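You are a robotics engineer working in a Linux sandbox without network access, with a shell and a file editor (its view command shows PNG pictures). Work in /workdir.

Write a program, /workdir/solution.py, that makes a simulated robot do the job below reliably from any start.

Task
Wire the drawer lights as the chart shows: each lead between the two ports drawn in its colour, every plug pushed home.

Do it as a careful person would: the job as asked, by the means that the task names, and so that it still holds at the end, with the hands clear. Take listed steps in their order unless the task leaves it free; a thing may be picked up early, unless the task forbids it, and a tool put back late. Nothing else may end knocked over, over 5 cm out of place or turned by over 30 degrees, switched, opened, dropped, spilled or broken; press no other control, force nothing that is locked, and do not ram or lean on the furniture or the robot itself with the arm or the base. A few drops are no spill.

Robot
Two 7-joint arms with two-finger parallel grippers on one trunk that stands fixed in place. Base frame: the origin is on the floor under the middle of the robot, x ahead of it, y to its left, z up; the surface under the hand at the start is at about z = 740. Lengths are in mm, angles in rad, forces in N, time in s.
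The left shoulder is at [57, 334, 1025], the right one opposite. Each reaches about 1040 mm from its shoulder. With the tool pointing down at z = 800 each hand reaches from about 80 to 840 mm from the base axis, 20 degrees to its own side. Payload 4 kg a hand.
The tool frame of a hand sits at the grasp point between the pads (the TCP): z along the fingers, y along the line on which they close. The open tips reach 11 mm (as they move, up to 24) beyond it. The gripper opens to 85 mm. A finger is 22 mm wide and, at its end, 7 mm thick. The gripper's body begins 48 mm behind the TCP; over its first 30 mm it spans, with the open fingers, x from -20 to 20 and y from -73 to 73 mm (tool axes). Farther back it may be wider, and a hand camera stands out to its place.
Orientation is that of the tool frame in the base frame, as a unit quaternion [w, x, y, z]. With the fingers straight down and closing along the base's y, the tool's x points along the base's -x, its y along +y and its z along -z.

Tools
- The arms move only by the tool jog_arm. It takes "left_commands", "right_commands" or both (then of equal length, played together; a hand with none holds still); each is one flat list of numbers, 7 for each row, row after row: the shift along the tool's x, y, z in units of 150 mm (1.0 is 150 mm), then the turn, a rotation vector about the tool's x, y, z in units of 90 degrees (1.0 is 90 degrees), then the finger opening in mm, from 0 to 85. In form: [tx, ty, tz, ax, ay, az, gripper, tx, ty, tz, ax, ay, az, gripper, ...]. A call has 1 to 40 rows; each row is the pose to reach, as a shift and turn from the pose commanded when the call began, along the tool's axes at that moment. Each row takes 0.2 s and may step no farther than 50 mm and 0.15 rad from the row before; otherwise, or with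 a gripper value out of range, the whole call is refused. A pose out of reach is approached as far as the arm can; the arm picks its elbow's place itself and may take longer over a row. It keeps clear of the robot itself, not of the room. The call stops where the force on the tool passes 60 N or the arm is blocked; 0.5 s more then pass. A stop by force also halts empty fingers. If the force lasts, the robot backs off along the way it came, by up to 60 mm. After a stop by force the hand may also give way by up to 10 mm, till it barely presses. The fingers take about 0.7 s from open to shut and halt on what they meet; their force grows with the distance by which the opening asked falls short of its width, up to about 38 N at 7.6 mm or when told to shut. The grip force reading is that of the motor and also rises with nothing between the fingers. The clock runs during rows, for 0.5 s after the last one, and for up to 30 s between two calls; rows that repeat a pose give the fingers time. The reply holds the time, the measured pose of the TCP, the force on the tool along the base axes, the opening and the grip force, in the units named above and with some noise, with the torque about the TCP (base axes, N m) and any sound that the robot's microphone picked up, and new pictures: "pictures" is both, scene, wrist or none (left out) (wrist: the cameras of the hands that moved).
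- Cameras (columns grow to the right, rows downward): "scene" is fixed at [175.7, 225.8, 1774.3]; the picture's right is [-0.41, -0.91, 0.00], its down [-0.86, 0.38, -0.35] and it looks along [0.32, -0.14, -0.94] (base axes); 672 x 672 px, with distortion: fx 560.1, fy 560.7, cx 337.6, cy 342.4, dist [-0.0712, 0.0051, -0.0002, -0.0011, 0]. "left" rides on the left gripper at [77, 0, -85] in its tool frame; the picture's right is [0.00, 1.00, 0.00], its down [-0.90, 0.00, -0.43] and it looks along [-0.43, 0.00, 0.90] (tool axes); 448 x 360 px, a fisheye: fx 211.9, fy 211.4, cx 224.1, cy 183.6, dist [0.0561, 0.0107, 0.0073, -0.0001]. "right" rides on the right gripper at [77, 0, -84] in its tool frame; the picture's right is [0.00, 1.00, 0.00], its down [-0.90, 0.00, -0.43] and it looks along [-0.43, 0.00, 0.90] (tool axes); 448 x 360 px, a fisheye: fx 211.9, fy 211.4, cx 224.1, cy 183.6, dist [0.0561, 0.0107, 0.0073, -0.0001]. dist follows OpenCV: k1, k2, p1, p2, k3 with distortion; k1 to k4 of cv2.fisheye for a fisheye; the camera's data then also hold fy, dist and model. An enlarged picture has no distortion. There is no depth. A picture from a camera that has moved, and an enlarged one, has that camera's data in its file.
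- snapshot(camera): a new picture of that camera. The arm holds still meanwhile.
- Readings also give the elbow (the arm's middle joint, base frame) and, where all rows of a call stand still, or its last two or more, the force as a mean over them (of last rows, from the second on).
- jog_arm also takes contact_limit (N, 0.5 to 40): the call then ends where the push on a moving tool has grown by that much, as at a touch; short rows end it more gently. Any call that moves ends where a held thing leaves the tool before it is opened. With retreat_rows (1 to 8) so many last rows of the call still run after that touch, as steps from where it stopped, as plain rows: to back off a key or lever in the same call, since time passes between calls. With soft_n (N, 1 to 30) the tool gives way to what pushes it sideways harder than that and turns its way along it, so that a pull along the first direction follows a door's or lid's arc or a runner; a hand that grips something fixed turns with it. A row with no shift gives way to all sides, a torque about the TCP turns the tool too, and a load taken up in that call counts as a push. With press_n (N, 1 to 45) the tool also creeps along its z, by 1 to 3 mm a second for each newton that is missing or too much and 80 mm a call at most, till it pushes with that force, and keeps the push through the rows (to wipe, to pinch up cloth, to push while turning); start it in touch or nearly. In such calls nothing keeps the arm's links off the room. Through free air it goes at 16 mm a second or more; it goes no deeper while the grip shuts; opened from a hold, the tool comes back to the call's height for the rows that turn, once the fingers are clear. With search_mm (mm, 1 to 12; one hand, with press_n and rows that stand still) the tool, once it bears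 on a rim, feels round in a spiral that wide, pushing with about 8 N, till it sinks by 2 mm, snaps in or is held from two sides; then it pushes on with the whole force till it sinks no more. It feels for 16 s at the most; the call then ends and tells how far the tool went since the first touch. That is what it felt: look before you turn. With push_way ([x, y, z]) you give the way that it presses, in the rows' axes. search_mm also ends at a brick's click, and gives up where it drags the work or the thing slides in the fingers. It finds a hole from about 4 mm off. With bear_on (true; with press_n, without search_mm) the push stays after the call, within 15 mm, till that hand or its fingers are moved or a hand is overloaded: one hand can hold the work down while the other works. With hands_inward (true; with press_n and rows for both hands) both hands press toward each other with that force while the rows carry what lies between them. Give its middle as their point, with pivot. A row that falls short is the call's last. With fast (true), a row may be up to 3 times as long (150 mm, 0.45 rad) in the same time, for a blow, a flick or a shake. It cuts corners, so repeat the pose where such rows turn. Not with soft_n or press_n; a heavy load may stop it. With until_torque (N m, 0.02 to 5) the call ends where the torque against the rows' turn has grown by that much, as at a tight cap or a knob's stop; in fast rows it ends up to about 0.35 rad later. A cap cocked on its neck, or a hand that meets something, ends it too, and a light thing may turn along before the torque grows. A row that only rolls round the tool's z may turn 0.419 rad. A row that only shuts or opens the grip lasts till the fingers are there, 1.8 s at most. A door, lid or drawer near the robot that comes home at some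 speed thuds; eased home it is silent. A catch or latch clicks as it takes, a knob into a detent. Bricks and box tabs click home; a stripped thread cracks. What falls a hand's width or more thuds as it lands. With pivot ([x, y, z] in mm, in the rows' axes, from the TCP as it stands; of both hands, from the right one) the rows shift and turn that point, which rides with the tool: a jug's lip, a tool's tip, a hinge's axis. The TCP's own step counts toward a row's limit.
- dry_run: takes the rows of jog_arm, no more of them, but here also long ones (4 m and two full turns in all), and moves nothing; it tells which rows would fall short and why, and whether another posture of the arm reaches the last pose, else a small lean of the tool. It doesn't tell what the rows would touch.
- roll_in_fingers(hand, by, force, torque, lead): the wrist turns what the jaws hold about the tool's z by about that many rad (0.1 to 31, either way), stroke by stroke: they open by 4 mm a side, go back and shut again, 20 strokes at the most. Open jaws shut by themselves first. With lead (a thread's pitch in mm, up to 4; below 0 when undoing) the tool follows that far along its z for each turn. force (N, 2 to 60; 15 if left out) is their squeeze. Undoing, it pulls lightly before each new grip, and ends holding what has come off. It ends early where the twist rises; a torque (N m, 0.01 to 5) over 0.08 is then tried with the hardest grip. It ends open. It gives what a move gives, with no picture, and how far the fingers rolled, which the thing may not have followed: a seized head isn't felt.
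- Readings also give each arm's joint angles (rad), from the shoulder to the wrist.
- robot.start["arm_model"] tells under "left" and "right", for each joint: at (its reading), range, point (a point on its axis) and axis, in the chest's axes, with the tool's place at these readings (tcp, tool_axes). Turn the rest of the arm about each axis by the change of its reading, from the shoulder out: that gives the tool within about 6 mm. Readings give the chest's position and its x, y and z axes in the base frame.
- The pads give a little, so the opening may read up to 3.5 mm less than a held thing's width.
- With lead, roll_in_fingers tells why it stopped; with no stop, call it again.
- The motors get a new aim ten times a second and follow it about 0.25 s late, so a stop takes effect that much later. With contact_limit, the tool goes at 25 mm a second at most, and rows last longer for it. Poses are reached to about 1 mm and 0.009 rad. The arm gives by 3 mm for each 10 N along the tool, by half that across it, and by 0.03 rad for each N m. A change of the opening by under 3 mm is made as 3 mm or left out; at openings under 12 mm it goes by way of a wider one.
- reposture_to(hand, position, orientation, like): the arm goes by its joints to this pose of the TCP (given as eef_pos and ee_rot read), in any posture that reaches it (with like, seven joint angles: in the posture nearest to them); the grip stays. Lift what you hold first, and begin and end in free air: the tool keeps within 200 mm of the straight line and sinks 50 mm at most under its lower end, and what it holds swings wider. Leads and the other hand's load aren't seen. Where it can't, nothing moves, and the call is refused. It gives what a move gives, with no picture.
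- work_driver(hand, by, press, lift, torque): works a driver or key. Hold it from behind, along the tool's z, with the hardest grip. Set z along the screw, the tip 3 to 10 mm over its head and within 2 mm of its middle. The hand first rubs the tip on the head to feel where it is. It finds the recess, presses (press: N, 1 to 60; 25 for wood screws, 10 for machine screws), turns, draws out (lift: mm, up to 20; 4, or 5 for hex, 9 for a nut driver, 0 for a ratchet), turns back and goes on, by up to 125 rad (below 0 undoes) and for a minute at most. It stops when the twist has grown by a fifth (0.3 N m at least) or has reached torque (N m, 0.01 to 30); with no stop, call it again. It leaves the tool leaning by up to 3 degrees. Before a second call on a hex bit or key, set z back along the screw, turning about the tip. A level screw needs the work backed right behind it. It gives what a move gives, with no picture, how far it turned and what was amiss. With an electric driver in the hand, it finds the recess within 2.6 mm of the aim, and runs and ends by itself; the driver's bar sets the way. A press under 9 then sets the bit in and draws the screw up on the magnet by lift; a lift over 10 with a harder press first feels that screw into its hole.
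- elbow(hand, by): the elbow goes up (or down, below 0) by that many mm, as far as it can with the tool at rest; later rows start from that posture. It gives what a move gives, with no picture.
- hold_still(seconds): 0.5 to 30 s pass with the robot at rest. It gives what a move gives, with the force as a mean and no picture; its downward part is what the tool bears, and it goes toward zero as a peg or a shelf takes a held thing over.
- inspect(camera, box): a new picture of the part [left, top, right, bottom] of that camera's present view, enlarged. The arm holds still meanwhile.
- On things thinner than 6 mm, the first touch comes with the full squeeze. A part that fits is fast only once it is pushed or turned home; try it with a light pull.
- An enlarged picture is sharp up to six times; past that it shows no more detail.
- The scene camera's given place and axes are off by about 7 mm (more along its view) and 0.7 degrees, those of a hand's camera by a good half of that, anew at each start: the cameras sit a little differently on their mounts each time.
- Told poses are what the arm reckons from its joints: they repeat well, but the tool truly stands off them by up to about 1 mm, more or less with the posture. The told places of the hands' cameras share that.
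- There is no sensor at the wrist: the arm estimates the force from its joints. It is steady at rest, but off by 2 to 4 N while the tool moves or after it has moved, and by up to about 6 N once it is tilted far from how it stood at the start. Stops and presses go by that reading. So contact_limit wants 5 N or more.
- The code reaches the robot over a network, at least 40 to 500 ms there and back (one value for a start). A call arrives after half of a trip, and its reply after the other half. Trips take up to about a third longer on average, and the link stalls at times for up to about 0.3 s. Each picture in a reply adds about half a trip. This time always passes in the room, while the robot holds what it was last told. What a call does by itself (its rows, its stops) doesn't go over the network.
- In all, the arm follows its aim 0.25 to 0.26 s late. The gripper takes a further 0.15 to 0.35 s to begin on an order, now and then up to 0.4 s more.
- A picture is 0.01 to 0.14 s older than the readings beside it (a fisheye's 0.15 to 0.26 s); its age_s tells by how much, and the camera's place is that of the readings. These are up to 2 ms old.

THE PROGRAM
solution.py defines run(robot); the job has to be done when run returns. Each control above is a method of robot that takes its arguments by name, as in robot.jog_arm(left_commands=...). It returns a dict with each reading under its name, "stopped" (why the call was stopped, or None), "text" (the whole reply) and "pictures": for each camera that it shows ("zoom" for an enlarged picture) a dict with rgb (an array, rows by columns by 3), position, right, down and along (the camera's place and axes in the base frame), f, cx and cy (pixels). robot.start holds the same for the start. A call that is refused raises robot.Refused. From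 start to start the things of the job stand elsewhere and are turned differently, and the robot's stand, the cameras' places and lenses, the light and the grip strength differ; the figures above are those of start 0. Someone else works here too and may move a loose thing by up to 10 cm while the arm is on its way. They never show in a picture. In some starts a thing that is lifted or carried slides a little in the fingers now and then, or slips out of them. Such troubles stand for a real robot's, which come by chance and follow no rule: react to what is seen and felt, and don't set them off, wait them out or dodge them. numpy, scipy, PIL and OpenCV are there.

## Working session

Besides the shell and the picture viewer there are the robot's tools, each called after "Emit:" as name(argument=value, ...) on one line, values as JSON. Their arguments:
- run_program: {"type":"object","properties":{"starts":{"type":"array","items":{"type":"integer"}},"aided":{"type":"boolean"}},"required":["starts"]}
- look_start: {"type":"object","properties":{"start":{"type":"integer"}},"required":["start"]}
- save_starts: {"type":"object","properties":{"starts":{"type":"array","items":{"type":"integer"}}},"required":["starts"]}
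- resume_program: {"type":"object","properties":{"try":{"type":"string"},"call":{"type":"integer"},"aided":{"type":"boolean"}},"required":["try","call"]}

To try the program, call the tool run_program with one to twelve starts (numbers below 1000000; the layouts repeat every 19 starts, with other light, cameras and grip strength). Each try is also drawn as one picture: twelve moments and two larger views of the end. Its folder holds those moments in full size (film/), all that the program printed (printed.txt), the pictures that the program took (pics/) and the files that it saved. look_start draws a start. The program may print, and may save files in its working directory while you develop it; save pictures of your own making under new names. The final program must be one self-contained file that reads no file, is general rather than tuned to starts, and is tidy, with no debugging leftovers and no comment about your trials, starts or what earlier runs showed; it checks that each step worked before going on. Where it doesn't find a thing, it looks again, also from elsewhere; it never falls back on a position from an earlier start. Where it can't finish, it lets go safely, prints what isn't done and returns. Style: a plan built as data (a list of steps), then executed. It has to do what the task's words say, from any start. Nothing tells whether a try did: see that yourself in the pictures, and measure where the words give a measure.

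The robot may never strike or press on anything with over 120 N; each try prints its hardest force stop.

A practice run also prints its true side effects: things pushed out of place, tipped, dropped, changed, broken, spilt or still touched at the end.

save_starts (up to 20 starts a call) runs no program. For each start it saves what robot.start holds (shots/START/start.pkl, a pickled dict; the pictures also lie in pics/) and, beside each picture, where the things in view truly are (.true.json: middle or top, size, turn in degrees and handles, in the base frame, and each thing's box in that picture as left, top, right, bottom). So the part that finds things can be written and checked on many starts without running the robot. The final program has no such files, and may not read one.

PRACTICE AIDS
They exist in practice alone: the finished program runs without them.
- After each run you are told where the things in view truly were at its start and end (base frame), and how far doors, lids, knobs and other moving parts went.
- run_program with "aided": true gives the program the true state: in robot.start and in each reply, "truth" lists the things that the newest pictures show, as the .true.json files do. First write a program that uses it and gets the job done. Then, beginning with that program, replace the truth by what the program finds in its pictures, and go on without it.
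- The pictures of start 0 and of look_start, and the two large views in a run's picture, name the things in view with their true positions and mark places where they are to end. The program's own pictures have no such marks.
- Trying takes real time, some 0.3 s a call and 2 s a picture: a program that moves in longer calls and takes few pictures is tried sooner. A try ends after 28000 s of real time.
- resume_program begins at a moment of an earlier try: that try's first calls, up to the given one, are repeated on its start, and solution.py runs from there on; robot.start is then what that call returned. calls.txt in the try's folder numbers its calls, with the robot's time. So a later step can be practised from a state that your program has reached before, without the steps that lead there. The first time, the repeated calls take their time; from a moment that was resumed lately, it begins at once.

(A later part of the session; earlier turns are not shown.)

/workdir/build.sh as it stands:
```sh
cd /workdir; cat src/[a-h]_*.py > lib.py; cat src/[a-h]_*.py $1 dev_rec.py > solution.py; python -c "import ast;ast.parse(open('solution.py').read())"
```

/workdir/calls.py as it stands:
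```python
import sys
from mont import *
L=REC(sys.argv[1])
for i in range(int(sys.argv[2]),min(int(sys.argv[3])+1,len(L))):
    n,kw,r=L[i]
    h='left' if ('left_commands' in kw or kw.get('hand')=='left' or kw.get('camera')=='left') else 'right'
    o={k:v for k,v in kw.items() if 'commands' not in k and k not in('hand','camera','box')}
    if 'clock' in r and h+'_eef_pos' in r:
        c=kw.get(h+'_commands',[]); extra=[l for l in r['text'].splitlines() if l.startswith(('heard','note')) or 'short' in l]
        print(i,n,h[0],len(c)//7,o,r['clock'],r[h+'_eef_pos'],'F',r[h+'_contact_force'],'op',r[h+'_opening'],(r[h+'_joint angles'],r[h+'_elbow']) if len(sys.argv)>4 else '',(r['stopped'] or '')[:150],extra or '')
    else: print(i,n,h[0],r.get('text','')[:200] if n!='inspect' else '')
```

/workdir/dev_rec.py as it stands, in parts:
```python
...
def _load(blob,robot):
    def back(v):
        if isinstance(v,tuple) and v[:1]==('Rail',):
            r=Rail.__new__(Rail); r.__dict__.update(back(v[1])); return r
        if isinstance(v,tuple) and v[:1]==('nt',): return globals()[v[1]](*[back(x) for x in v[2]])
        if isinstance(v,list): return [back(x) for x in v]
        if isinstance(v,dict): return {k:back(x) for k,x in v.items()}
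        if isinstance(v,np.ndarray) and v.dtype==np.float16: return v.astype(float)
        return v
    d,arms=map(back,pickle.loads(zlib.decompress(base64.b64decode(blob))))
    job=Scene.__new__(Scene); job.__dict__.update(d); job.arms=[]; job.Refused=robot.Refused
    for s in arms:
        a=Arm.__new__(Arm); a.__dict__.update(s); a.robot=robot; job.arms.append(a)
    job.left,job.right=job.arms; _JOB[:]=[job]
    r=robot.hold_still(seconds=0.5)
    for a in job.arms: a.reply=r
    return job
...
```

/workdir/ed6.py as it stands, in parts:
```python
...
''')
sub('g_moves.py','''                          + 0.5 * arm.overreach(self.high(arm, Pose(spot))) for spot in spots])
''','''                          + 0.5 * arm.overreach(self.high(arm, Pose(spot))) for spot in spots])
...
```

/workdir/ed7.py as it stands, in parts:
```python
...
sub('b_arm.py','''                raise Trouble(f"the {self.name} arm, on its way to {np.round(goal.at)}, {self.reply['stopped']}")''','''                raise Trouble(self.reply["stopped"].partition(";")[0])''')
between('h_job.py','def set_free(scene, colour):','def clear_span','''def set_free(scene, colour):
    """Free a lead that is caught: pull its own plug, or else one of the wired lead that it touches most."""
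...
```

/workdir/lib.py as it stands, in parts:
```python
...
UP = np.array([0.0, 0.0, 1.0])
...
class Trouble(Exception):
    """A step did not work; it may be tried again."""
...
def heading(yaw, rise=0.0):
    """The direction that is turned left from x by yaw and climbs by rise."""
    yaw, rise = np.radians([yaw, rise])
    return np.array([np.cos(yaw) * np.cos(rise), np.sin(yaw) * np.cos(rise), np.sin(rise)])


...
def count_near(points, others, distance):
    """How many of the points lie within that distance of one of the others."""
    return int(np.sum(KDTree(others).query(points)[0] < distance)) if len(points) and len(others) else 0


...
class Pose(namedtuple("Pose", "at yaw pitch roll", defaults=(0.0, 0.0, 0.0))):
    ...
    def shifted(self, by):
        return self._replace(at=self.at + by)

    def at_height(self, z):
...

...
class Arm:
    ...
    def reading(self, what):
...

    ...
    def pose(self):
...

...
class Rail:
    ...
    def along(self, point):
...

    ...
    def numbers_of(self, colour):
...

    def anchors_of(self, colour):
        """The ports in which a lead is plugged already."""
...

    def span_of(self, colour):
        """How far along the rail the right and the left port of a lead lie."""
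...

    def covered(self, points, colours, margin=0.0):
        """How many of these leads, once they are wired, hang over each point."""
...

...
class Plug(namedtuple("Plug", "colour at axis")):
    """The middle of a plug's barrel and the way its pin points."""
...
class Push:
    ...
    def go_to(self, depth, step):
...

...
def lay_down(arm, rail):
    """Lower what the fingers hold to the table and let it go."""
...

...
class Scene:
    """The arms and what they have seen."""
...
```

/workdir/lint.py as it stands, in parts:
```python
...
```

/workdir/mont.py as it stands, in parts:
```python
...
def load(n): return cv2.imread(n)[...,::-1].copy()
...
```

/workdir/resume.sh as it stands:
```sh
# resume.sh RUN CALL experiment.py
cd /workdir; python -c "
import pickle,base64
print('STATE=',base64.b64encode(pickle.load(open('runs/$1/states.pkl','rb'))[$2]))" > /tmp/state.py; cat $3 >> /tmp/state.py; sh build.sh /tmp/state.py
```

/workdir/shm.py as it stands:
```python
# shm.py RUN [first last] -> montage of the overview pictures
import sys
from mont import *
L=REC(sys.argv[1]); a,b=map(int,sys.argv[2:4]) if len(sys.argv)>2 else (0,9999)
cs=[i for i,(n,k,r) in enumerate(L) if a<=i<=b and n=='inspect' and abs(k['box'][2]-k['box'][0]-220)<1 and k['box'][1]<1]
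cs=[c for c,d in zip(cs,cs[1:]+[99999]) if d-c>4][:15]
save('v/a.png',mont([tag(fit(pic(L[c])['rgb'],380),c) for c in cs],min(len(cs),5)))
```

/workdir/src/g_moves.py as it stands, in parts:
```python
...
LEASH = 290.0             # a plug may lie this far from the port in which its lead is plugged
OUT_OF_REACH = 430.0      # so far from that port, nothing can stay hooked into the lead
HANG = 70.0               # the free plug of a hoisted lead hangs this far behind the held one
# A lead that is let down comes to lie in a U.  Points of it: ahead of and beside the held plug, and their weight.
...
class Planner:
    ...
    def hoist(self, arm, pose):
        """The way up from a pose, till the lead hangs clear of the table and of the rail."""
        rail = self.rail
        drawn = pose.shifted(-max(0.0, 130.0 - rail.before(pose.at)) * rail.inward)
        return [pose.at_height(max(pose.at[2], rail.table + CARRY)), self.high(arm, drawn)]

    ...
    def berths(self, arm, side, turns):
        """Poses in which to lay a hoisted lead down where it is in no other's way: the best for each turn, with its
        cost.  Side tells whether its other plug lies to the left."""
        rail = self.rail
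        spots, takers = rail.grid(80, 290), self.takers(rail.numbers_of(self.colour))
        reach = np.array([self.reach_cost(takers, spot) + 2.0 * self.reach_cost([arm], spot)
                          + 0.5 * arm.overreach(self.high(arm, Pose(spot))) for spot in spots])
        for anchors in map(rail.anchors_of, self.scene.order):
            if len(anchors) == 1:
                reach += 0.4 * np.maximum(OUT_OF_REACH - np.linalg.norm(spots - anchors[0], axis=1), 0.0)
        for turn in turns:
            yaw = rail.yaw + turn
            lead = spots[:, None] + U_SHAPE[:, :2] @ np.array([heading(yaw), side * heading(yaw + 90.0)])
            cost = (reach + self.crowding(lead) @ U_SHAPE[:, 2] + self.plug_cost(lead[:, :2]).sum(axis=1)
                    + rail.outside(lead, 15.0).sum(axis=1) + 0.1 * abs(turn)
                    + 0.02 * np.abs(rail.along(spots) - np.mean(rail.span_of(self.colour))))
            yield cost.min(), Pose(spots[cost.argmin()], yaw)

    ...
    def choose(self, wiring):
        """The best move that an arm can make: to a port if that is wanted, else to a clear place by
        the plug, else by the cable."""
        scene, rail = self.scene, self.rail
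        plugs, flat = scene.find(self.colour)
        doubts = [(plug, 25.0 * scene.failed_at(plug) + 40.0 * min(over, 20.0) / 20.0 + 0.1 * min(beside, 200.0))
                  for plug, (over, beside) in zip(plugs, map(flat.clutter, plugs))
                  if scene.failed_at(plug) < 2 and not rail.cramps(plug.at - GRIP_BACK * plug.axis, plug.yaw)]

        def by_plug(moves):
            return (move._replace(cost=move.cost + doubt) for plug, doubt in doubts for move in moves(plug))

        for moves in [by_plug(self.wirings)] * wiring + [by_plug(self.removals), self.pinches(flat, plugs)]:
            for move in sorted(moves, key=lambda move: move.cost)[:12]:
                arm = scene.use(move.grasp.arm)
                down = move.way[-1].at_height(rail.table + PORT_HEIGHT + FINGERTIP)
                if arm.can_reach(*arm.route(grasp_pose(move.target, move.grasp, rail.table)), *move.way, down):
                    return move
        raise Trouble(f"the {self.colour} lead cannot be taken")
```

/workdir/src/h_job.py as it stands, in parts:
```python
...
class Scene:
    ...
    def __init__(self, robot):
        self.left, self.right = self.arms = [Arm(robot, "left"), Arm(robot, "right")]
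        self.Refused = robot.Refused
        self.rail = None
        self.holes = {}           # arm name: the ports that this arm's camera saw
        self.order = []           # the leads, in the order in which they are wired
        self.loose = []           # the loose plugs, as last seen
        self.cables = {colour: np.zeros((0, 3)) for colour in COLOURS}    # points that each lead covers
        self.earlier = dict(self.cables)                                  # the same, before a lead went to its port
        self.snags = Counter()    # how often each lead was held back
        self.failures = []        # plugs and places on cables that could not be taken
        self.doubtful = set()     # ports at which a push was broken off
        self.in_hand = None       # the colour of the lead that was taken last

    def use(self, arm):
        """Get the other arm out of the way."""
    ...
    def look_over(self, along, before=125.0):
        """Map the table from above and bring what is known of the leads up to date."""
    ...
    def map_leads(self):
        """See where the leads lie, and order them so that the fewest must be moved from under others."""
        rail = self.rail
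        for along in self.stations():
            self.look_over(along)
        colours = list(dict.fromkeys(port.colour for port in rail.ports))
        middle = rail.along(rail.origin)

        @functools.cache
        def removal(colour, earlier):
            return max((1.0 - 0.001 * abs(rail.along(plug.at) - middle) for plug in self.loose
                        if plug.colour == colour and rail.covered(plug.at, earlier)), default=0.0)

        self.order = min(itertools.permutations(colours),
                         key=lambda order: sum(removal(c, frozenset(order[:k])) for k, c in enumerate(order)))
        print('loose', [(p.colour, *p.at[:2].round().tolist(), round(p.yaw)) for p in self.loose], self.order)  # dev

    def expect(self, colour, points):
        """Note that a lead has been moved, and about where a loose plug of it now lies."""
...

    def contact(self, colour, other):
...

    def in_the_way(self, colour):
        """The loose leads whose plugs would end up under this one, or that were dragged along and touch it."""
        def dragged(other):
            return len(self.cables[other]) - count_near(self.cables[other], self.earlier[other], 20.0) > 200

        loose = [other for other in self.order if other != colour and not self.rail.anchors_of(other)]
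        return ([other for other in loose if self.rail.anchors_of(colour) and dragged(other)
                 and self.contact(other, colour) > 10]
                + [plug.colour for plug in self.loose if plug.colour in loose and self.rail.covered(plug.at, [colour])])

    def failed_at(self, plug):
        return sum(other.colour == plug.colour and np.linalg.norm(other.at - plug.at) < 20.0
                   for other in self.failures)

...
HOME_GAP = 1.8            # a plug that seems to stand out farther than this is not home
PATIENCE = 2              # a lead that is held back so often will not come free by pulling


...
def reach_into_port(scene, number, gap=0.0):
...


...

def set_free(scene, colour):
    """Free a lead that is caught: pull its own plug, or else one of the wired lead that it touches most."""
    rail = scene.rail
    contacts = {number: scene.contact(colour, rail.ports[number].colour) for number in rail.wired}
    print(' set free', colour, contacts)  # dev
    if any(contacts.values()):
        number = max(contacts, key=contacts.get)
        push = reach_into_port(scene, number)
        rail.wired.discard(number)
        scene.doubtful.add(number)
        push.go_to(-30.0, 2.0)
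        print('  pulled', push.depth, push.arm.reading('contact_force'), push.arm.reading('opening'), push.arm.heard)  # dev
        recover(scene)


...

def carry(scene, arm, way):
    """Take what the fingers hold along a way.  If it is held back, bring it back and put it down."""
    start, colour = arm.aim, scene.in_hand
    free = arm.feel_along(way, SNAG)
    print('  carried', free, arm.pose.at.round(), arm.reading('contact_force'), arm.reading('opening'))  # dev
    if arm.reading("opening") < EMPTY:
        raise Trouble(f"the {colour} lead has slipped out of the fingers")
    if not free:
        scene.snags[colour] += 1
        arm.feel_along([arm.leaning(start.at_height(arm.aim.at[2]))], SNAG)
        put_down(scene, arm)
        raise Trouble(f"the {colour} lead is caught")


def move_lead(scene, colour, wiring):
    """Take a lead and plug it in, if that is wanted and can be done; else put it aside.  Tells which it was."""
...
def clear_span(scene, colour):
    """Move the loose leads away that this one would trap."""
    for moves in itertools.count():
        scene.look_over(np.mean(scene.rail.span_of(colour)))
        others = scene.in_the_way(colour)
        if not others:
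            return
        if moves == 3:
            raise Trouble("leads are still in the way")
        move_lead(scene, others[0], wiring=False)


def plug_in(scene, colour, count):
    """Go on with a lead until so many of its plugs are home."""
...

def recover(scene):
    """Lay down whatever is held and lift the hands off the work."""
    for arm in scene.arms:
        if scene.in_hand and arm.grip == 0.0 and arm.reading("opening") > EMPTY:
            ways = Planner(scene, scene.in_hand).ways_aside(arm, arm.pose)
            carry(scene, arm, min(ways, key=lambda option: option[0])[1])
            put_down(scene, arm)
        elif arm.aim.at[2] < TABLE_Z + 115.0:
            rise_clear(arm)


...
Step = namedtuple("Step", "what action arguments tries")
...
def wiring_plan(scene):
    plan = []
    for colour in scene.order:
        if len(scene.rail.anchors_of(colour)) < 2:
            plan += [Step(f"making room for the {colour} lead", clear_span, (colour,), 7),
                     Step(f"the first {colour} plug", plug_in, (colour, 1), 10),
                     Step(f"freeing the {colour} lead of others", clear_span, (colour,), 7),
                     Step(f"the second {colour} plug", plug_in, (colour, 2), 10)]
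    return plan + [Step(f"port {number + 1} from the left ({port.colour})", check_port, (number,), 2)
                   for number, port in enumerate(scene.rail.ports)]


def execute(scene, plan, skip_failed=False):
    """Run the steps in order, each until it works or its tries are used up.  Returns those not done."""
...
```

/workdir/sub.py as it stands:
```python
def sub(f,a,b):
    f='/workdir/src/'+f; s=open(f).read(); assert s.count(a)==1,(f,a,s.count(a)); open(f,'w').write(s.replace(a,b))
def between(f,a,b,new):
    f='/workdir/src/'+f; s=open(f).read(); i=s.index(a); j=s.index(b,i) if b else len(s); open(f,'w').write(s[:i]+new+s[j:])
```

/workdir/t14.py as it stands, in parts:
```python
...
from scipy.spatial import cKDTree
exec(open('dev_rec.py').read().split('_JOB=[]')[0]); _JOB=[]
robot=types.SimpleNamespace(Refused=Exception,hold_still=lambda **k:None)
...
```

```bash
cd /workdir; cp -r src src_029; cat > ed8.py <<'EOF'
from sub import *
sub('g_moves.py','''OUT_OF_REACH = 430.0      # so far from that port, nothing can stay hooked into the lead
''','')
sub('g_moves.py','''        for anchors in map(rail.anchors_of, self.scene.order):
            if len(anchors) == 1:
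                reach += 0.4 * np.maximum(OUT_OF_REACH - np.linalg.norm(spots - anchors[0], axis=1), 0.0)
''','')
sub('g_moves.py','''        """The way up from a pose, till the lead hangs clear of the table and of the rail."""
        rail = self.rail
        drawn = pose.shifted(-max(0.0, 130.0 - rail.before(pose.at)) * rail.inward)
''','''        """The way up from a pose, till the lead hangs clear over the middle of the table."""
        rail, before = self.rail, self.rail.before(pose.at)
        drawn = pose.shifted((before - np.clip(before, 130.0, 200.0)) * rail.inward)
''')
sub('h_job.py','''        self.snags = Counter()    # how often each lead was held back
''','''        self.snags = Counter()    # how often each lead was held back
        self.tangles = Counter()  # how often each lead took another along
''')
sub('h_job.py','''        self.in_hand = None       # the colour of the lead that was taken last
''','''        self.in_hand = None       # the colour of the lead that was taken last
        self.laid = None          # where it was put down
''')
between('h_job.py','    def in_the_way(self','    def failed_at','''    def took_along(self, colour):
        """Whether another loose lead has moved since this one was taken, and now touches it."""
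        return any(len(self.cables[other]) - count_near(self.cables[other], self.earlier[other], 20.0) > 200
                   and self.contact(other, colour) > 10
                   for other in self.order if not self.rail.anchors_of(other))

    def in_the_way(self, colour):
        """The loose leads whose plugs would end up under this one."""
        return [plug.colour for plug in self.loose if plug.colour != colour
                and not self.rail.anchors_of(plug.colour) and self.rail.covered(plug.at, [colour])]

''')
between('h_job.py','def set_free','def carry','''def unplug(scene, number):
    """Pull a plug out of its port and put it aside."""
    push = reach_into_port(scene, number)
    scene.rail.wired.discard(number)
    scene.doubtful.add(number)
    push.go_to(-30.0, 2.0)
    print('  pulled', push.depth, push.arm.reading('contact_force'), push.arm.reading('opening'), push.arm.heard)  # dev
    recover(scene)


def set_free(scene, colour):
    """Free a lead that is caught: pull its own plug, or else one of the wired lead that it touches most."""
    contacts = {number: scene.contact(colour, scene.rail.ports[number].colour) for number in scene.rail.wired}
    print(' set free', colour, contacts)  # dev
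    if any(contacts.values()):
        unplug(scene, max(contacts, key=contacts.get))


def put_down(scene, arm):
    lay_down(arm, scene.rail)
    scene.laid = Plug(scene.in_hand, arm.aim.at_height(scene.rail.table).at, heading(arm.aim.yaw))
    scene.expect(scene.in_hand, [arm.aim.at])
    scene.look_over(scene.rail.along(arm.aim.at))


''')
sub('h_job.py','''def recover(scene):''','''def begin_lead(scene, colour):
    """Plug in one end of a lead.  If another lead came along, the two are curled round each other and must not be
    pulled tight: the end is unplugged again, and when the lead is hoisted by its other end they part."""
    rail = scene.rail
    plug_in(scene, colour, 1)
    scene.look_over(np.mean(rail.span_of(colour)))
    if scene.tangles[colour] < PATIENCE and scene.took_along(colour):
        scene.tangles[colour] += 1
        unplug(scene, min(rail.wired.intersection(rail.numbers_of(colour))))
        scene.failures += [scene.laid] * PATIENCE
        raise Trouble("another lead came along with it")


def recover(scene):''')
sub('h_job.py','''                     Step(f"the first {colour} plug", plug_in, (colour, 1), 10),
                     Step(f"freeing the {colour} lead of others", clear_span, (colour,), 7),
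''','''                     Step(f"the first {colour} plug", begin_lead, (colour,), 12),
''')
sub('h_job.py','''PATIENCE = 2              # a lead that is held back so often will not come free by pulling
''','')
sub('g_moves.py','''HANG = 70.0 ''','''PATIENCE = 2              # what has failed so often is tried in another way
HANG = 70.0 ''')
sub('g_moves.py','scene.failed_at(plug) < 2 and','scene.failed_at(plug) < PATIENCE and')
sub('h_job.py','''        self.laid = None          # where it was put down
''','''        self.laid = Plug(None, np.zeros(3), UP)    # where a lead was put down last
''')
EOF
python ed8.py; sh build.sh; python lint.py; grep -n "snags\|earlier" src/h_job.py
cat > e11.py <<'EOF'
def experiment(scene):
    scene.snags=Counter(); scene.tangles=Counter(); scene.earlier=dict(scene.cables); scene.laid=None
    plan=[s for s in wiring_plan(scene) if 'black' in s.what or 'green' in s.what][:6]
    execute(scene,plan[1:],skip_failed=True)
    scene.look_over(-150.0)
EOF
python -c "
import pickle;s=pickle.load(open('runs/022_start30/states.pkl','rb'));print([k for k in s if 235<k<245])"; sh resume.sh 022_start30 239 e11.py; ls runs | tail -8
```

```text
undefined []
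unused ['_', '__init__']
long []
15:        self.earlier = dict(self.cables)                                  # the same, before a lead went to its port
16:        self.snags = Counter()    # how often each lead was held back
122:        def removal(colour, earlier):
124:                        if plug.colour == colour and rail.covered(plug.at, earlier)), default=0.0)
141:        return any(len(self.cables[other]) - count_near(self.cables[other], self.earlier[other], 20.0) > 200
252:        scene.snags[colour] += 1
260:    if scene.snags[colour] >= PATIENCE:
261:        scene.snags[colour] = 0
278:    scene.failures, scene.snags[colour] = [], 0
307:        scene.earlier = dict(scene.cables)
[236, 237, 238, 239, 240, 241, 243, 244]
022_start33
023_start30
024_start30
025_start30
026_start30
027_start30
028_start30
029_start30
```

Emit:
resume_program(try="022_start30", call=239, aided=false)

```text
start 30: the program ran to its end; ended at 2024 s after 552 calls; force stops 0; side effects: none; picture: runs/030_start30/film.png
truly, at the start (base frame, mm): orange lead middle [550.0, 182.0, 744.0]; orange plug middle [653.0, 218.0, 746.0], turned -83.0 degrees; orange plug middle [660.0, 175.0, 746.0], turned -85.0 degrees; red lead middle [477.0, 434.0, 743.0]; red plug middle [582.0, 465.0, 746.0], turned -86.0 degrees; red plug middle [585.0, 419.0, 746.0], turned -86.0 degrees; yellow lead middle [522.0, 3.0, 743.0]; yellow plug middle [628.0, 31.0, 746.0], turned -87.0 degrees; yellow plug middle [630.0, -15.0, 746.0], turned -87.0 degrees; blue lead middle [483.0, 296.0, 743.0]; blue plug middle [591.0, 308.0, 746.0], turned -96.0 degrees; blue plug middle [586.0, 262.0, 746.0], turned -96.0 degrees; green lead middle [504.0, -256.0, 745.0]; green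 plug middle [616.0, -282.0, 746.0], turned -114.0 degrees; green plug middle [576.0, -337.0, 746.0], turned -122.0 degrees; purple lead middle [539.0, 136.0, 744.0]
truly, at the end (base frame, mm): orange lead middle [588.0, 439.0, 756.0]; orange plug middle [692.0, 475.0, 774.0], turned -90.0 degrees; orange plug middle [692.0, 400.0, 774.0], turned -90.0 degrees; red lead middle [517.0, 541.0, 743.0]; red plug middle [616.0, 592.0, 747.0], turned -75.0 degrees; red plug middle [628.0, 536.0, 747.0], turned -79.0 degrees; yellow lead middle [428.0, 126.0, 744.0]; yellow plug middle [487.0, 35.0, 748.0], turned -167.0 degrees; yellow plug middle [434.0, 15.0, 748.0], turned -163.0 degrees; blue lead middle [483.0, 296.0, 743.0]; blue plug middle [591.0, 308.0, 746.0], turned -96.0 degrees; blue plug middle [586.0, 262.0, 747.0], turned -96.0 degrees; green lead middle [593.0, 9.0, 762.0]; green plug middle [691.0, -69.0, 773.0], turned 89.0 degrees; green plug middle [692.0, 85.0, 774.0], turned 90.0 degrees; purple lead middle [526.0, -292.0, 744.0]
```

```bash
cd /workdir; grep -n "STEP\|take\|:\|pulled\|set free\|carried" runs/030_start30/dev.txt | cut -c1-180 | head -80
```

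```text
1:[1] STEP the first black plug
3:[5]  take black  [ 611. -309.  746.] right [30.  0.  0.] port 13 cost -2 clock 520.4 [(575.0, -310.0, 1190.0, 30.0, 7.0, -4.0), (525.0, -147.0, 1190.0, -0.0, 0.0, 0.0), (525.0, -
9:[22]   carried True [ 654. -293.  870.] [1.0, -0.4, -0.2] 12.9
13:[28]   push 20.0 tip [ 8.2 -0.2 -1.2] [-14.8, -1.5, 3.6] [ 0.1 -1.1  0.1] heard: snap 596.0
16:[40]   pulled -29.95234422033655 [1.8, -0.3, -0.6] 12.9 heard: pop
17:[42]   carried True [ 625. -122.  819.] [1.0, -0.2, 0.3] 12.9
19:[49] the first black plug: another lead came along with it
23:[59]  take black  [635. -83. 746.] right [-40.   0.   0.] port 11 cost -1 clock 693.1 [(575.0, -81.0, 1190.0, -40.0, 6.0, 15.0), (570.0, -328.0, 1190.0, -0.0, 0.0, 0.0), (570.0,
29:[76]   carried True [ 653. -153.  870.] [-0.4, -0.8, 1.5] 12.9
33:[82]   push 20.0 tip [8.6 0.2 0.1] [-17.9, -2.6, 6.4] [0.1 5.5 0.2] heard: snap 772.7
36:[94]   pulled -29.817804537064678 [1.3, -1.2, 0.6] 12.9 heard: pop
37:[96]   carried True [ 625. -102.  820.] [-0.1, -0.2, 0.8] 12.9
39:[103] the first black plug: another lead came along with it
43:[113]  take black cable [ 596. -104.  746.] right [11.  0.  0.] port None cost 33 clock 865.0 [(575.0, -105.0, 1190.0, 11.0, 16.0, 4.0), (625.0, -242.0, 1190.0, 11.0, 16.0, 3.0)
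46:[121]   carried True [ 625. -243.  816.] [-0.2, 0.2, 0.8] 6.4
48:[128] the first black plug: the lead had to be moved to a better place first
50:[132]  take black  [ 655. -237.  746.] right [40.  0.  0.] port 13 cost 3 clock 939.9 [(575.0, -239.0, 1190.0, 40.0, 7.0, -4.0), (555.0, -117.0, 1190.0, -0.0, 7.0, 3.0), (555.0,
56:[146] the first black plug: the black plug has shifted in the fingers
57:[148]   carried True [ 603. -362.  819.] [0.5, -0.2, 1.0] 12.9
60:[159]  take black  [ 586. -441.  746.] right [-50.   0.   0.] port 13 cost -2 clock 1022.6 [(575.0, -439.0, 1190.0, -50.0, 6.0, 5.0), (570.0, -117.0, 1190.0, -0.0, 7.0, 3.0), (5
66:[174]   carried True [ 654. -292.  870.] [-0.8, 1.2, 0.9] 12.9
71:[183]   push 27.0 tip [ 9.9  0.1 -3.4] [-18.9, -1.3, 0.7] [ 0.  -1.6 -0.1] heard: snap 1106.5
74:[191] STEP the second black plug
76:[195]  take black  [ 567. -139.  746.] right [50.  0.  0.] port 11 cost -1 clock 1123.5 [(654.0, -153.0, 870.0, -0.0, 0.0, 0.0)]
82:[211]   carried True [ 653. -154.  871.] [0.1, -0.2, -0.7] 12.9
86:[217]   push 20.0 tip [ 8.9 -0.3 -1.4] [-14.6, -2.9, 3.3] [ 0.  -1.3 -0.2] heard: snap 1166.8
89:[222] STEP making room for the green lead
91:[230]  take yellow  [629.  31. 746.] left [-0.  0.  0.] port None cost 4 clock 1187.7 [(575.0, 31.0, 1190.0, -0.0, 14.0, -8.0), (604.0, 38.0, 1190.0, -0.0, 21.0, -11.0), (604.0,
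97:[247]   carried True [604.  38. 820.] [-3.7, 0.9, 0.1] 12.9
100:[261]  take yellow  [607.  40. 746.] left [-10.   0.   0.] port None cost 6 clock 1271.4 [(575.0, 41.0, 1190.0, -10.0, 15.0, -5.0), (520.0, 98.0, 1190.0, 45.0, 2.0, -8.0), (520
106:[278]   carried True [520.  98. 820.] [-0.6, 1.4, 0.1] 12.9
109:[292]  take yellow  [521. 101. 746.] left [30.  0.  0.] port None cost 6 clock 1357.5 [(518.0, 100.0, 1190.0, 30.0, 4.0, -7.0), (520.0, 98.0, 1190.0, 45.0, 2.0, -8.0), (520.0, 
115:[309]   carried True [520.  98. 820.] [-2.7, 1.0, -0.5] 12.9
117:[319] making room for the green lead: leads are still in the way
119:[326]  take yellow  [551.  35. 746.] left [20.  0.  0.] port None cost 7 clock 1443.9 [(548.0, 34.0, 1190.0, 20.0, 10.0, -13.0), (520.0, 18.0, 1190.0, -45.0, 16.0, 3.0), (520.0
125:[343]   carried True [519.  18. 819.] [-4.3, 1.8, -0.1] 12.9
128:[357]  take yellow  [521.  15. 746.] left [-30.   0.   0.] port None cost 12 clock 1527.8 [(518.0, 16.0, 1190.0, -30.0, 8.0, -1.0), (436.0, 18.0, 1190.0, -90.0, 0.0, 0.0), (436
134:[374]   carried True [436.  18. 820.] [-3.0, -0.3, -0.9] 12.9
137:[394]  take purple  [610. 102. 746.] left [-50.   0.   0.] port None cost 30 clock 1614.3 [(575.0, 105.0, 1190.0, -50.0, 14.0, 7.0), (583.0, -22.0, 1190.0, -90.0, 13.0, 20.0), 
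141:[405] making room for the green lead: stopped in row 7 (left hand): the force on the tool changed by as much as was asked
143:[417]  take purple  [622. 121. 746.] left [-60.   0.   0.] port None cost 33 clock 1651.9 [(575.0, 124.0, 1190.0, -60.0, 6.0, 5.0), (625.0, -22.0, 1190.0, -90.0, 17.0, 27.0), (
149:[434]   carried True [625. -22. 819.] [-1.9, 1.8, -0.7] 12.4
152:[451]  take purple  [629. -26. 746.] right [-100.    0.    0.] port None cost 22 clock 1755.2 [(575.0, -23.0, 1190.0, -100.0, -11.0, 12.0), (604.0, -362.0, 1190.0, -45.0, 6.0, 
158:[466]   carried True [ 602. -362.  819.] [1.1, 1.2, 0.0] 12.9
160:[477] STEP the first green plug
162:[483]  take green  [486. -79. 746.] left [130.   0.  -0.] port 6 cost 12 clock 1854.8 [(505.0, -81.0, 1190.0, 130.0, -24.0, -3.0), (525.0, -45.0, 1190.0, -0.0, 12.0, -10.0), (5
168:[500]   carried True [654.  85. 870.] [-2.9, -0.5, -2.2] 12.9
172:[506]   push 20.0 tip [ 9.3  0.2 -1.4] [-16.4, 3.5, 2.5] [-0.  -1.1  0.3] heard: snap 1937.6
175:[514] STEP the second green plug
177:[519]  take green  [477. -44. 746.] right [-90.   0.   0.] port 9 cost 1 clock 1958.1 [(654.0, -70.0, 870.0, -0.0, 0.0, 0.0)]
183:[535]   carried True [654. -69. 870.] [-0.3, 0.6, 0.0] 12.9
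188:[544]   push 27.0 tip [ 9.7  0.1 -3.8] [-22.4, -5.1, 2.0] [ 0.4 -6.4 -0.4] heard: snap 2010.4
```

View /workdir/runs/030_start30/film.png

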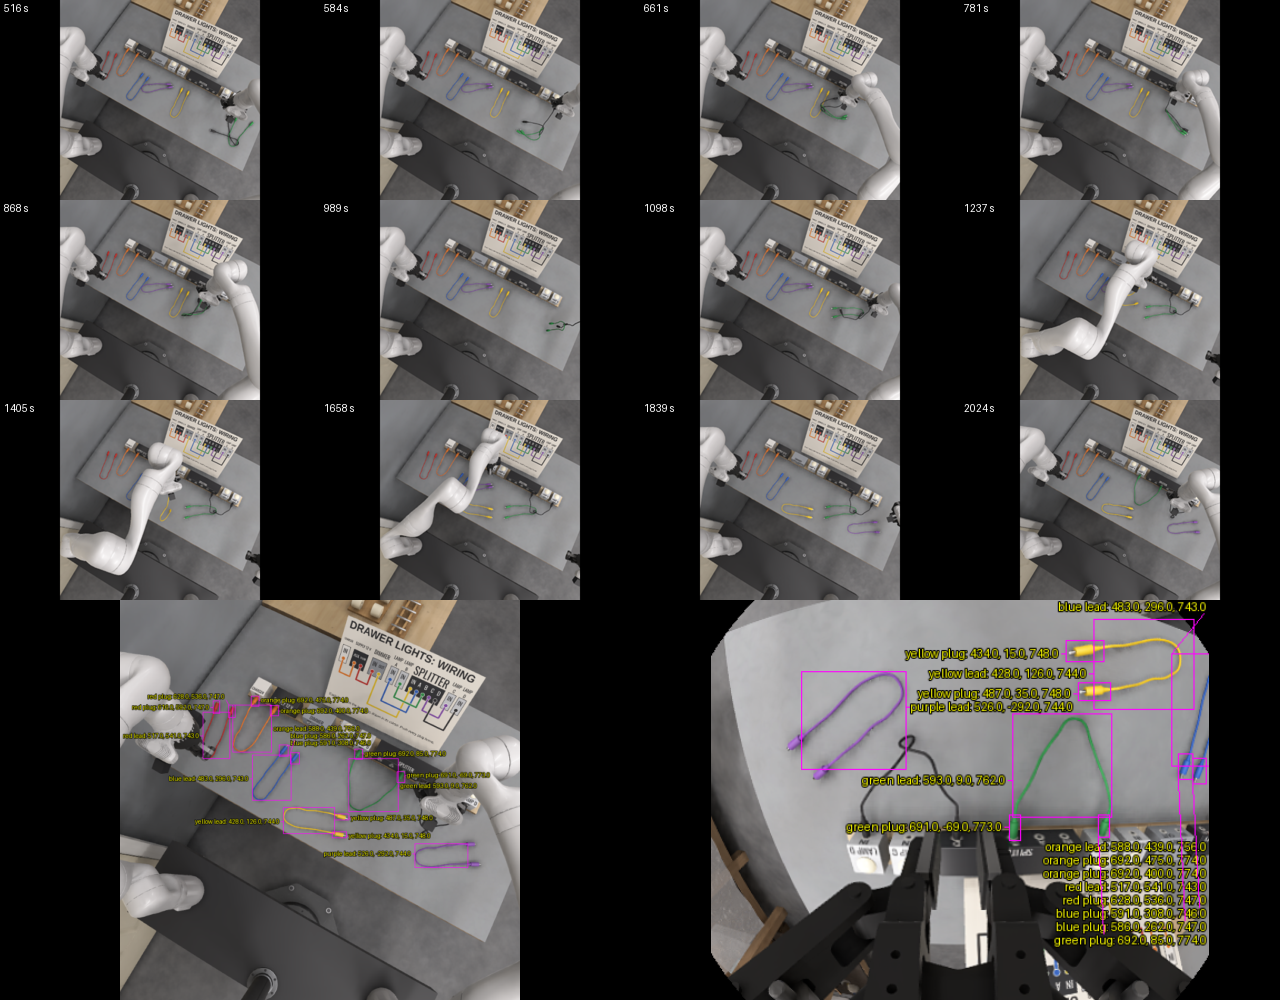

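```bash
cd /workdir; python shm.py 030_start30 0 200; sed -n 19,62p runs/030_start30/dev.txt | cut -c1-230
```

```text
[49] the first black plug: another lead came along with it
[52]   home? black [-1.3 -0.1 -0. ] 0.22
[55]   home? black [-1. -0. -0.] 0.21
[58]  find black -102 [(635.0, -83.0, -40, 1.25, 0.0, 0.0), (637.0, -122.0, -50, 1.25, 0.0, 0.0), (546.0, -24.0, 150, 1.06, 6.0, 119.0)]
[59]  take black  [635. -83. 746.] right [-40.   0.   0.] port 11 cost -1 clock 693.1 [(575.0, -81.0, 1190.0, -40.0, 6.0, 15.0), (570.0, -328.0, 1190.0, -0.0, 0.0, 0.0), (570.0, -328.0, 1060.0, -0.0, 0.0, 0.0), (654.0, -153.0, 870
[62]   first [633.  -82.2 746.3] -42.6 1.0 guess [635. -83. 746.] -40
[65]   plug [632.  -82.1 748.5] -40.6 -6.3 1.0 [0. 0.] over table 2.2
[65]   grasp z 766.5 shift 0.0
[71]   opening 12.9 held [-3.   0.1 17.4] [-0.994  0.005  0.106] [ 0.1  0.1 -0.3]
[74]   in hand [-2.6  0.3 17.4] [-0.994  0.002  0.107] tip [-24.1   0.4  19.7] 1.0 12.9
[76]   carried True [ 653. -153.  870.] [-0.4, -0.8, 1.5] 12.9
[79]   in hand [-3.2 -0.  17.4] [-0.994  0.007  0.108] tip [-24.7   0.2  19.8] 0.63 12.9
[79]   hole off [-0.   -0.03 -0.16] [0.79]
[81]   push 14.0 tip [5.6 0.3 0.5] [-8.1, -0.6, 3.8] [0.1 5.8 0.5]  770.8
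[82]   push 20.0 tip [8.6 0.2 0.1] [-17.9, -2.6, 6.4] [0.1 5.5 0.2] heard: snap 772.7
[83]   eased [8.7 0.  0.2] [-2.3, 1.4, 0.7]
[87]   home? black [ 1.  -0.2  0. ] 0.95
[94]   pulled -29.817804537064678 [1.3, -1.2, 0.6] 12.9 heard: pop
[96]   carried True [ 625. -102.  820.] [-0.1, -0.2, 0.8] 12.9
[98]   laid down [ 625. -102.  777.] 0
[103] the first black plug: another lead came along with it
[106]   home? black [-0.9 -0.1 -0. ] 0.22
[109]   home? black [-1.  -0.1 -0. ] 0.21
[112]  find black -96 [(622.0, -96.0, 20, 1.29, 0.0, 225.0), (616.0, -173.0, -10, 0.99, 1.0, 196.0)]
[113]  take black cable [ 596. -104.  746.] right [11.  0.  0.] port None cost 33 clock 865.0 [(575.0, -105.0, 1190.0, 11.0, 16.0, 4.0), (625.0, -242.0, 1190.0, 11.0, 16.0, 3.0), (625.0, -242.0, 820.0, 11.0, 0.0, 0.0)]
[118]   pinch [ 596. -103.  746.] 11 1.0 [-0.1 -0.1  2.9]
[119]   opening 6.4
[121]   carried True [ 625. -243.  816.] [-0.2, 0.2, 0.8] 6.4
[123]   laid down [ 625. -243.  768.] 11
[128] the first black plug: the lead had to be moved to a better place first
[131]  find black -237 [(655.0, -237.0, 40, 1.17, 0.0, 37.0), (606.0, -253.0, 170, 0.96, 5.0, 219.0), (672.0, -293.0, -10, 0.95, 0.0, 102.0)]
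[132]  take black  [ 655. -237.  746.] right [40.  0.  0.] port 13 cost 3 clock 939.9 [(575.0, -239.0, 1190.0, 40.0, 7.0, -4.0), (555.0, -117.0, 1190.0, -0.0, 7.0, 3.0), (555.0, -117.0, 1060.0, -0.0, 0.0, 0.0), (654.0, -292.0, 870
[135]   first [ 654.1 -239.4  746.3] 35.6 0.7 guess [ 655. -237.  746.] 40
[138]   plug [ 652.7 -239.5  747.8] 32.9 -1.7 0.58 [ 0. 55.] over table 1.5
[138]   grasp z 768.3 shift 0.0
[143]   opening 12.9 held [-2.9 -0.7 23.7] [-1.     0.001  0.001] [-0.3  1.   0.3]
[146]   in hand [-6.9 -0.4 23.5] [-1.    -0.009  0.001] tip [-28.5  -0.6  23.5] 0.59 12.9
[146] the first black plug: the black plug has shifted in the fingers
[148]   carried True [ 603. -362.  819.] [0.5, -0.2, 1.0] 12.9
[150]   laid down [ 604. -363.  769.] 0
[158]  find black -402 [(586.0, -441.0, -50, 1.17, 0.0, 0.0), (607.0, -365.0, 20, 1.07, 0.0, 12.0), (546.0, -350.0, 130, 0.88, 0.0, 4.0), (561.0, -410.0, 130, 0.87, 0.0, 0.0)]
[159]  take black  [ 586. -441.  746.] right [-50.   0.   0.] port 13 cost -2 clock 1022.6 [(575.0, -439.0, 1190.0, -50.0, 6.0, 5.0), (570.0, -117.0, 1190.0, -0.0, 7.0, 3.0), (570.0, -117.0, 1060.0, -0.0, 0.0, 0.0), (654.0, -292.0
[162]   first [ 582.8 -440.5  746.3] -51.6 1.0 guess [ 586. -441.  746.] -50
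[165]   plug [ 582.8 -440.2  747. ] -50.5 2.9 1.0 [0. 0.] over table 0.7
```

View /workdir/v/a.png

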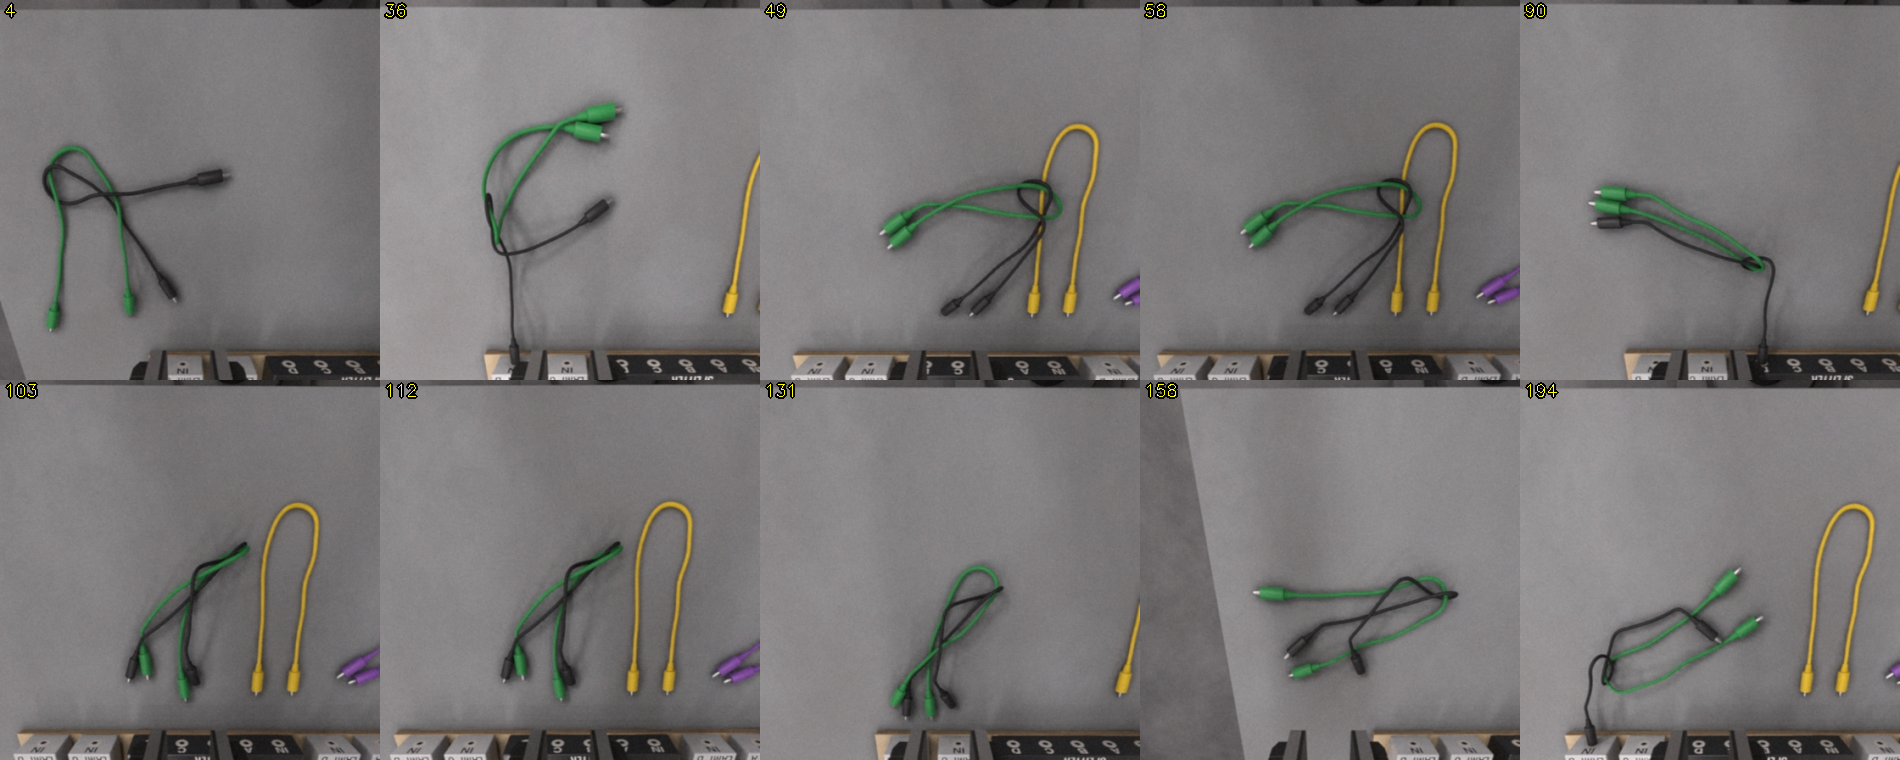

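```bash
cd /workdir; head -3 runs/030_start30/calls.txt | cut -c1-200; wc -l runs/030_start30/calls.txt; sed -n 45,53p runs/030_start30/calls.txt | cut -c1-150; sed -n 285,292p runs/030_start30/calls.txt | cut -c1-150; python calls.py 030_start30 46 52 | cut -c1-200
cat > ed9.py <<'EOF'
from sub import *
between('h_job.py','    def took_along(self','    def in_the_way','''    def taken_along(self, colour):
        """The loose leads that have moved since this one was taken, and now touch it."""
        return [other for other in self.order if not self.rail.anchors_of(other) and self.contact(other, colour) > 10
                and len(self.cables[other]) - count_near(self.cables[other], self.earlier[other], 20.0) > 200]

''')
sub('h_job.py','''        self.tangles = Counter()  # how often each lead took another along
''','''        self.tangles = Counter()  # how often each lead took another along
        self.riders = []          # a lead that was taken along, once for each try to draw it out
''')
between('h_job.py','def begin_lead','def recover','''def begin_lead(scene, colour):
    """Plug in one end of a lead.  If another lead rides along, the two are curled round each other and must not be
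    pulled tight: the end is unplugged again, the rider is drawn out, and the lead is taken by its other end."""
    rail = scene.rail
    if scene.riders:
        move_lead(scene, scene.riders.pop(), wiring=False)
        scene.riders = []
    plug_in(scene, colour, 1)
    scene.look_over(np.mean(rail.span_of(colour)))
    riders = scene.taken_along(colour)
    if riders and scene.tangles[colour] <= PATIENCE:
        scene.tangles[colour] += 1
        unplug(scene, min(rail.wired.intersection(rail.numbers_of(colour))))
        scene.failures.append(scene.laid)
        scene.riders = riders[:1] * 3
        raise Trouble(f"the {riders[0]} lead came along with it")


''')
sub('h_job.py','''    """Move the loose leads away that this one would trap."""
''','''    """Move the loose leads away that this one would trap."""
    scene.order.sort(key=lambda other: other != colour and not scene.rail.anchors_of(other))
''')
sub('h_job.py','begin_lead, (colour,), 12','begin_lead, (colour,), 14')
EOF
python ed9.py; sh build.sh; python lint.py
```

```text
1 2.2 s jog_arm
2 4.8 s jog_arm
3 7.0 s jog_arm
791 runs/030_start30/calls.txt
45 82.3 s jog_arm
46 83.8 s hold_still
47 84.2 s inspect
48 87.1 s jog_arm
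49 91.3 s jog_arm
50 92.9 s jog_arm
51 95.9 s jog_arm
52 98.3 s jog_arm
53 99.8 s hold_still
285 676.5 s jog_arm
286 678.1 s jog_arm
287 679.6 s hold_still
288 679.9 s inspect
289 682.9 s jog_arm
290 684.6 s hold_still
291 684.9 s inspect
292 686.8 s jog_arm
46 jog_arm r 15 {'contact_limit': 9.0} 676.5 [625.7, -121.9, 981.1] F [0.4, 0.3, -0.3] op 24.4   
47 jog_arm r 3 {} 678.1 [578.9, -121.7, 984.4] F [2.7, -1.0, 0.5] op 20.5   
48 hold_still r 0 {'seconds': 0.7} 679.6 [579.2, -121.8, 984.2] F [2.7, -0.8, 0.4] op 20.5   
49 inspect r 
50 jog_arm r 8 {} 682.9 [717.1, -292.4, 855.4] F [-0.6, 0.1, 0.6] op 20.5   
51 hold_still r 0 {'seconds': 0.7} 684.6 [717.0, -292.2, 855.5] F [-0.6, 0.1, 0.6] op 20.5   
52 inspect r 
undefined []
unused ['_', '__init__']
long []
```

```bash
cd /workdir; python - <<'EOF'
from sub import *
sub('h_job.py','''        self.order = min(itertools.permutations(colours),
                         key=lambda order: sum(removal(c, frozenset(order[:k])) for k, c in enumerate(order)))
''','''        self.order = list(min(itertools.permutations(colours),
                              key=lambda order: sum(removal(c, frozenset(order[:k])) for k, c in enumerate(order))))
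''')
EOF
cat > e11.py <<'EOF'
def experiment(scene):
    scene.order=list(scene.order); scene.riders=['green']*3; scene.failures=scene.failures[:1]
    plan=[s for s in wiring_plan(scene) if 'black' in s.what][:3]
    execute(scene,plan[1:2],skip_failed=True)
EOF
sh resume.sh 030_start30 49 e11.py; python lint.py
```

```text
undefined []
unused ['_', '__init__']
long []
```

Emit:
resume_program(try="030_start30", call=288, aided=false)

```text
start 30: the program crashed; ended at 682 s after 1 calls; force stops 0; side effects: none; picture: runs/031_start30/film.png
truly, at the start (base frame, mm): orange lead middle [550.0, 182.0, 744.0]; orange plug middle [653.0, 218.0, 746.0], turned -83.0 degrees; orange plug middle [660.0, 175.0, 746.0], turned -85.0 degrees; red lead middle [477.0, 434.0, 743.0]; red plug middle [582.0, 465.0, 746.0], turned -86.0 degrees; red plug middle [585.0, 419.0, 746.0], turned -86.0 degrees; yellow lead middle [522.0, 3.0, 743.0]; yellow plug middle [628.0, 31.0, 746.0], turned -87.0 degrees; yellow plug middle [630.0, -15.0, 746.0], turned -87.0 degrees; blue lead middle [483.0, 296.0, 743.0]; blue plug middle [591.0, 308.0, 746.0], turned -96.0 degrees; blue plug middle [586.0, 262.0, 746.0], turned -96.0 degrees; green lead middle [504.0, -256.0, 745.0]; green plug middle [616.0, -282.0, 746.0], turned -114.0 degrees; green plug middle [576.0, -337.0, 746.0], turned -122.0 degrees; purple lead middle [539.0, 136.0, 744.0]
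truly, at the end (base frame, mm): orange lead middle [588.0, 439.0, 756.0]; orange plug middle [692.0, 475.0, 774.0], turned -90.0 degrees; orange plug middle [692.0, 400.0, 774.0], turned -90.0 degrees; red lead middle [517.0, 541.0, 743.0]; red plug middle [616.0, 592.0, 747.0], turned -75.0 degrees; red plug middle [628.0, 536.0, 747.0], turned -79.0 degrees; yellow lead middle [521.0, 5.0, 743.0]; yellow plug middle [628.0, 31.0, 746.0], turned -87.0 degrees; yellow plug middle [628.0, -15.0, 746.0], turned -88.0 degrees; blue lead middle [483.0, 296.0, 743.0]; blue plug middle [591.0, 308.0, 746.0], turned -96.0 degrees; blue plug middle [586.0, 262.0, 747.0], turned -96.0 degrees; green lead middle [514.0, -82.0, 755.0]; green plug middle [534.0, -183.0, 747.0], turned -147.0 degrees; green plug middle [548.0, -177.0, 748.0], turned -152.0 degrees; purple lead middle [554.0, 199.0, 743.0]
Traceback (most recent call last):
  File "solution.py", line 1697, in run
    try: (experiment(_load(STATE,rec)) if 'STATE' in globals() else _run(rec))
          ~~~~~~~~~~^^^^^^^^^^^^^^^^^^
  File "solution.py", line 1642, in experiment
    execute(scene,plan[1:2],skip_failed=True)
    ~~~~~~~^^^^^^^^^^^^^^^^^^^^^^^^^^^^^^^^^^
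  File "solution.py", line 1614, in execute
    step.action(scene, *step.arguments)
    ~~~~~~~~~~~^^^^^^^^^^^^^^^^^^^^^^^^
  File "solution.py", line 1559, in begin_lead
    move_lead(scene, scene.riders.pop(), wiring=False)
    ~~~~~~~~~^^^^^^^^^^^^^^^^^^^^^^^^^^^^^^^^^^^^^^^^^
  File "solution.py", line 1501, in move_lead
    if scene.snags[colour] >= PATIENCE:
       ~~~~~~~~~~~^^^^^^^^
KeyError: 'green'
```

```bash
cd /workdir; python - <<'EOF'
s=open('dev_rec.py').read()
s=s.replace("job=Scene.__new__(Scene); job.__dict__.update(d);","job=Scene.__new__(Scene); job.__dict__.update(d); job.snags=Counter(d.get('snags',{})); job.tangles=Counter(d.get('tangles',{})); job.order=list(job.order); job.riders=d.get('riders',[]);")
open('dev_rec.py','w').write(s)
EOF
sh resume.sh 030_start30 49 e11.py
```

```text
(no output)
```

Emit:
resume_program(try="030_start30", call=288, aided=false)

```text
start 30: the program ran to its end; ended at 982 s after 228 calls; force stops 0; side effects: none; picture: runs/032_start30/film.png
truly, at the start (base frame, mm): orange lead middle [550.0, 182.0, 744.0]; orange plug middle [653.0, 218.0, 746.0], turned -83.0 degrees; orange plug middle [660.0, 175.0, 746.0], turned -85.0 degrees; red lead middle [477.0, 434.0, 743.0]; red plug middle [582.0, 465.0, 746.0], turned -86.0 degrees; red plug middle [585.0, 419.0, 746.0], turned -86.0 degrees; yellow lead middle [522.0, 3.0, 743.0]; yellow plug middle [628.0, 31.0, 746.0], turned -87.0 degrees; yellow plug middle [630.0, -15.0, 746.0], turned -87.0 degrees; blue lead middle [483.0, 296.0, 743.0]; blue plug middle [591.0, 308.0, 746.0], turned -96.0 degrees; blue plug middle [586.0, 262.0, 746.0], turned -96.0 degrees; green lead middle [504.0, -256.0, 745.0]; green plug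 middle [616.0, -282.0, 746.0], turned -114.0 degrees; green plug middle [576.0, -337.0, 746.0], turned -122.0 degrees; purple lead middle [539.0, 136.0, 744.0]
truly, at the end (base frame, mm): orange lead middle [588.0, 439.0, 756.0]; orange plug middle [692.0, 475.0, 774.0], turned -90.0 degrees; orange plug middle [692.0, 400.0, 774.0], turned -90.0 degrees; red lead middle [517.0, 541.0, 743.0]; red plug middle [616.0, 592.0, 747.0], turned -75.0 degrees; red plug middle [628.0, 536.0, 747.0], turned -79.0 degrees; yellow lead middle [521.0, 5.0, 743.0]; yellow plug middle [628.0, 31.0, 746.0], turned -87.0 degrees; yellow plug middle [628.0, -15.0, 747.0], turned -88.0 degrees; blue lead middle [483.0, 296.0, 743.0]; blue plug middle [591.0, 308.0, 746.0], turned -96.0 degrees; blue plug middle [586.0, 262.0, 747.0], turned -96.0 degrees; green lead middle [517.0, -380.0, 747.0]; green plug middle [590.0, -301.0, 748.0], turned -60.0 degrees; green plug middle [629.0, -362.0, 749.0], turned -79.0 degrees; purple lead middle [554.0, 199.0, 743.0]
```

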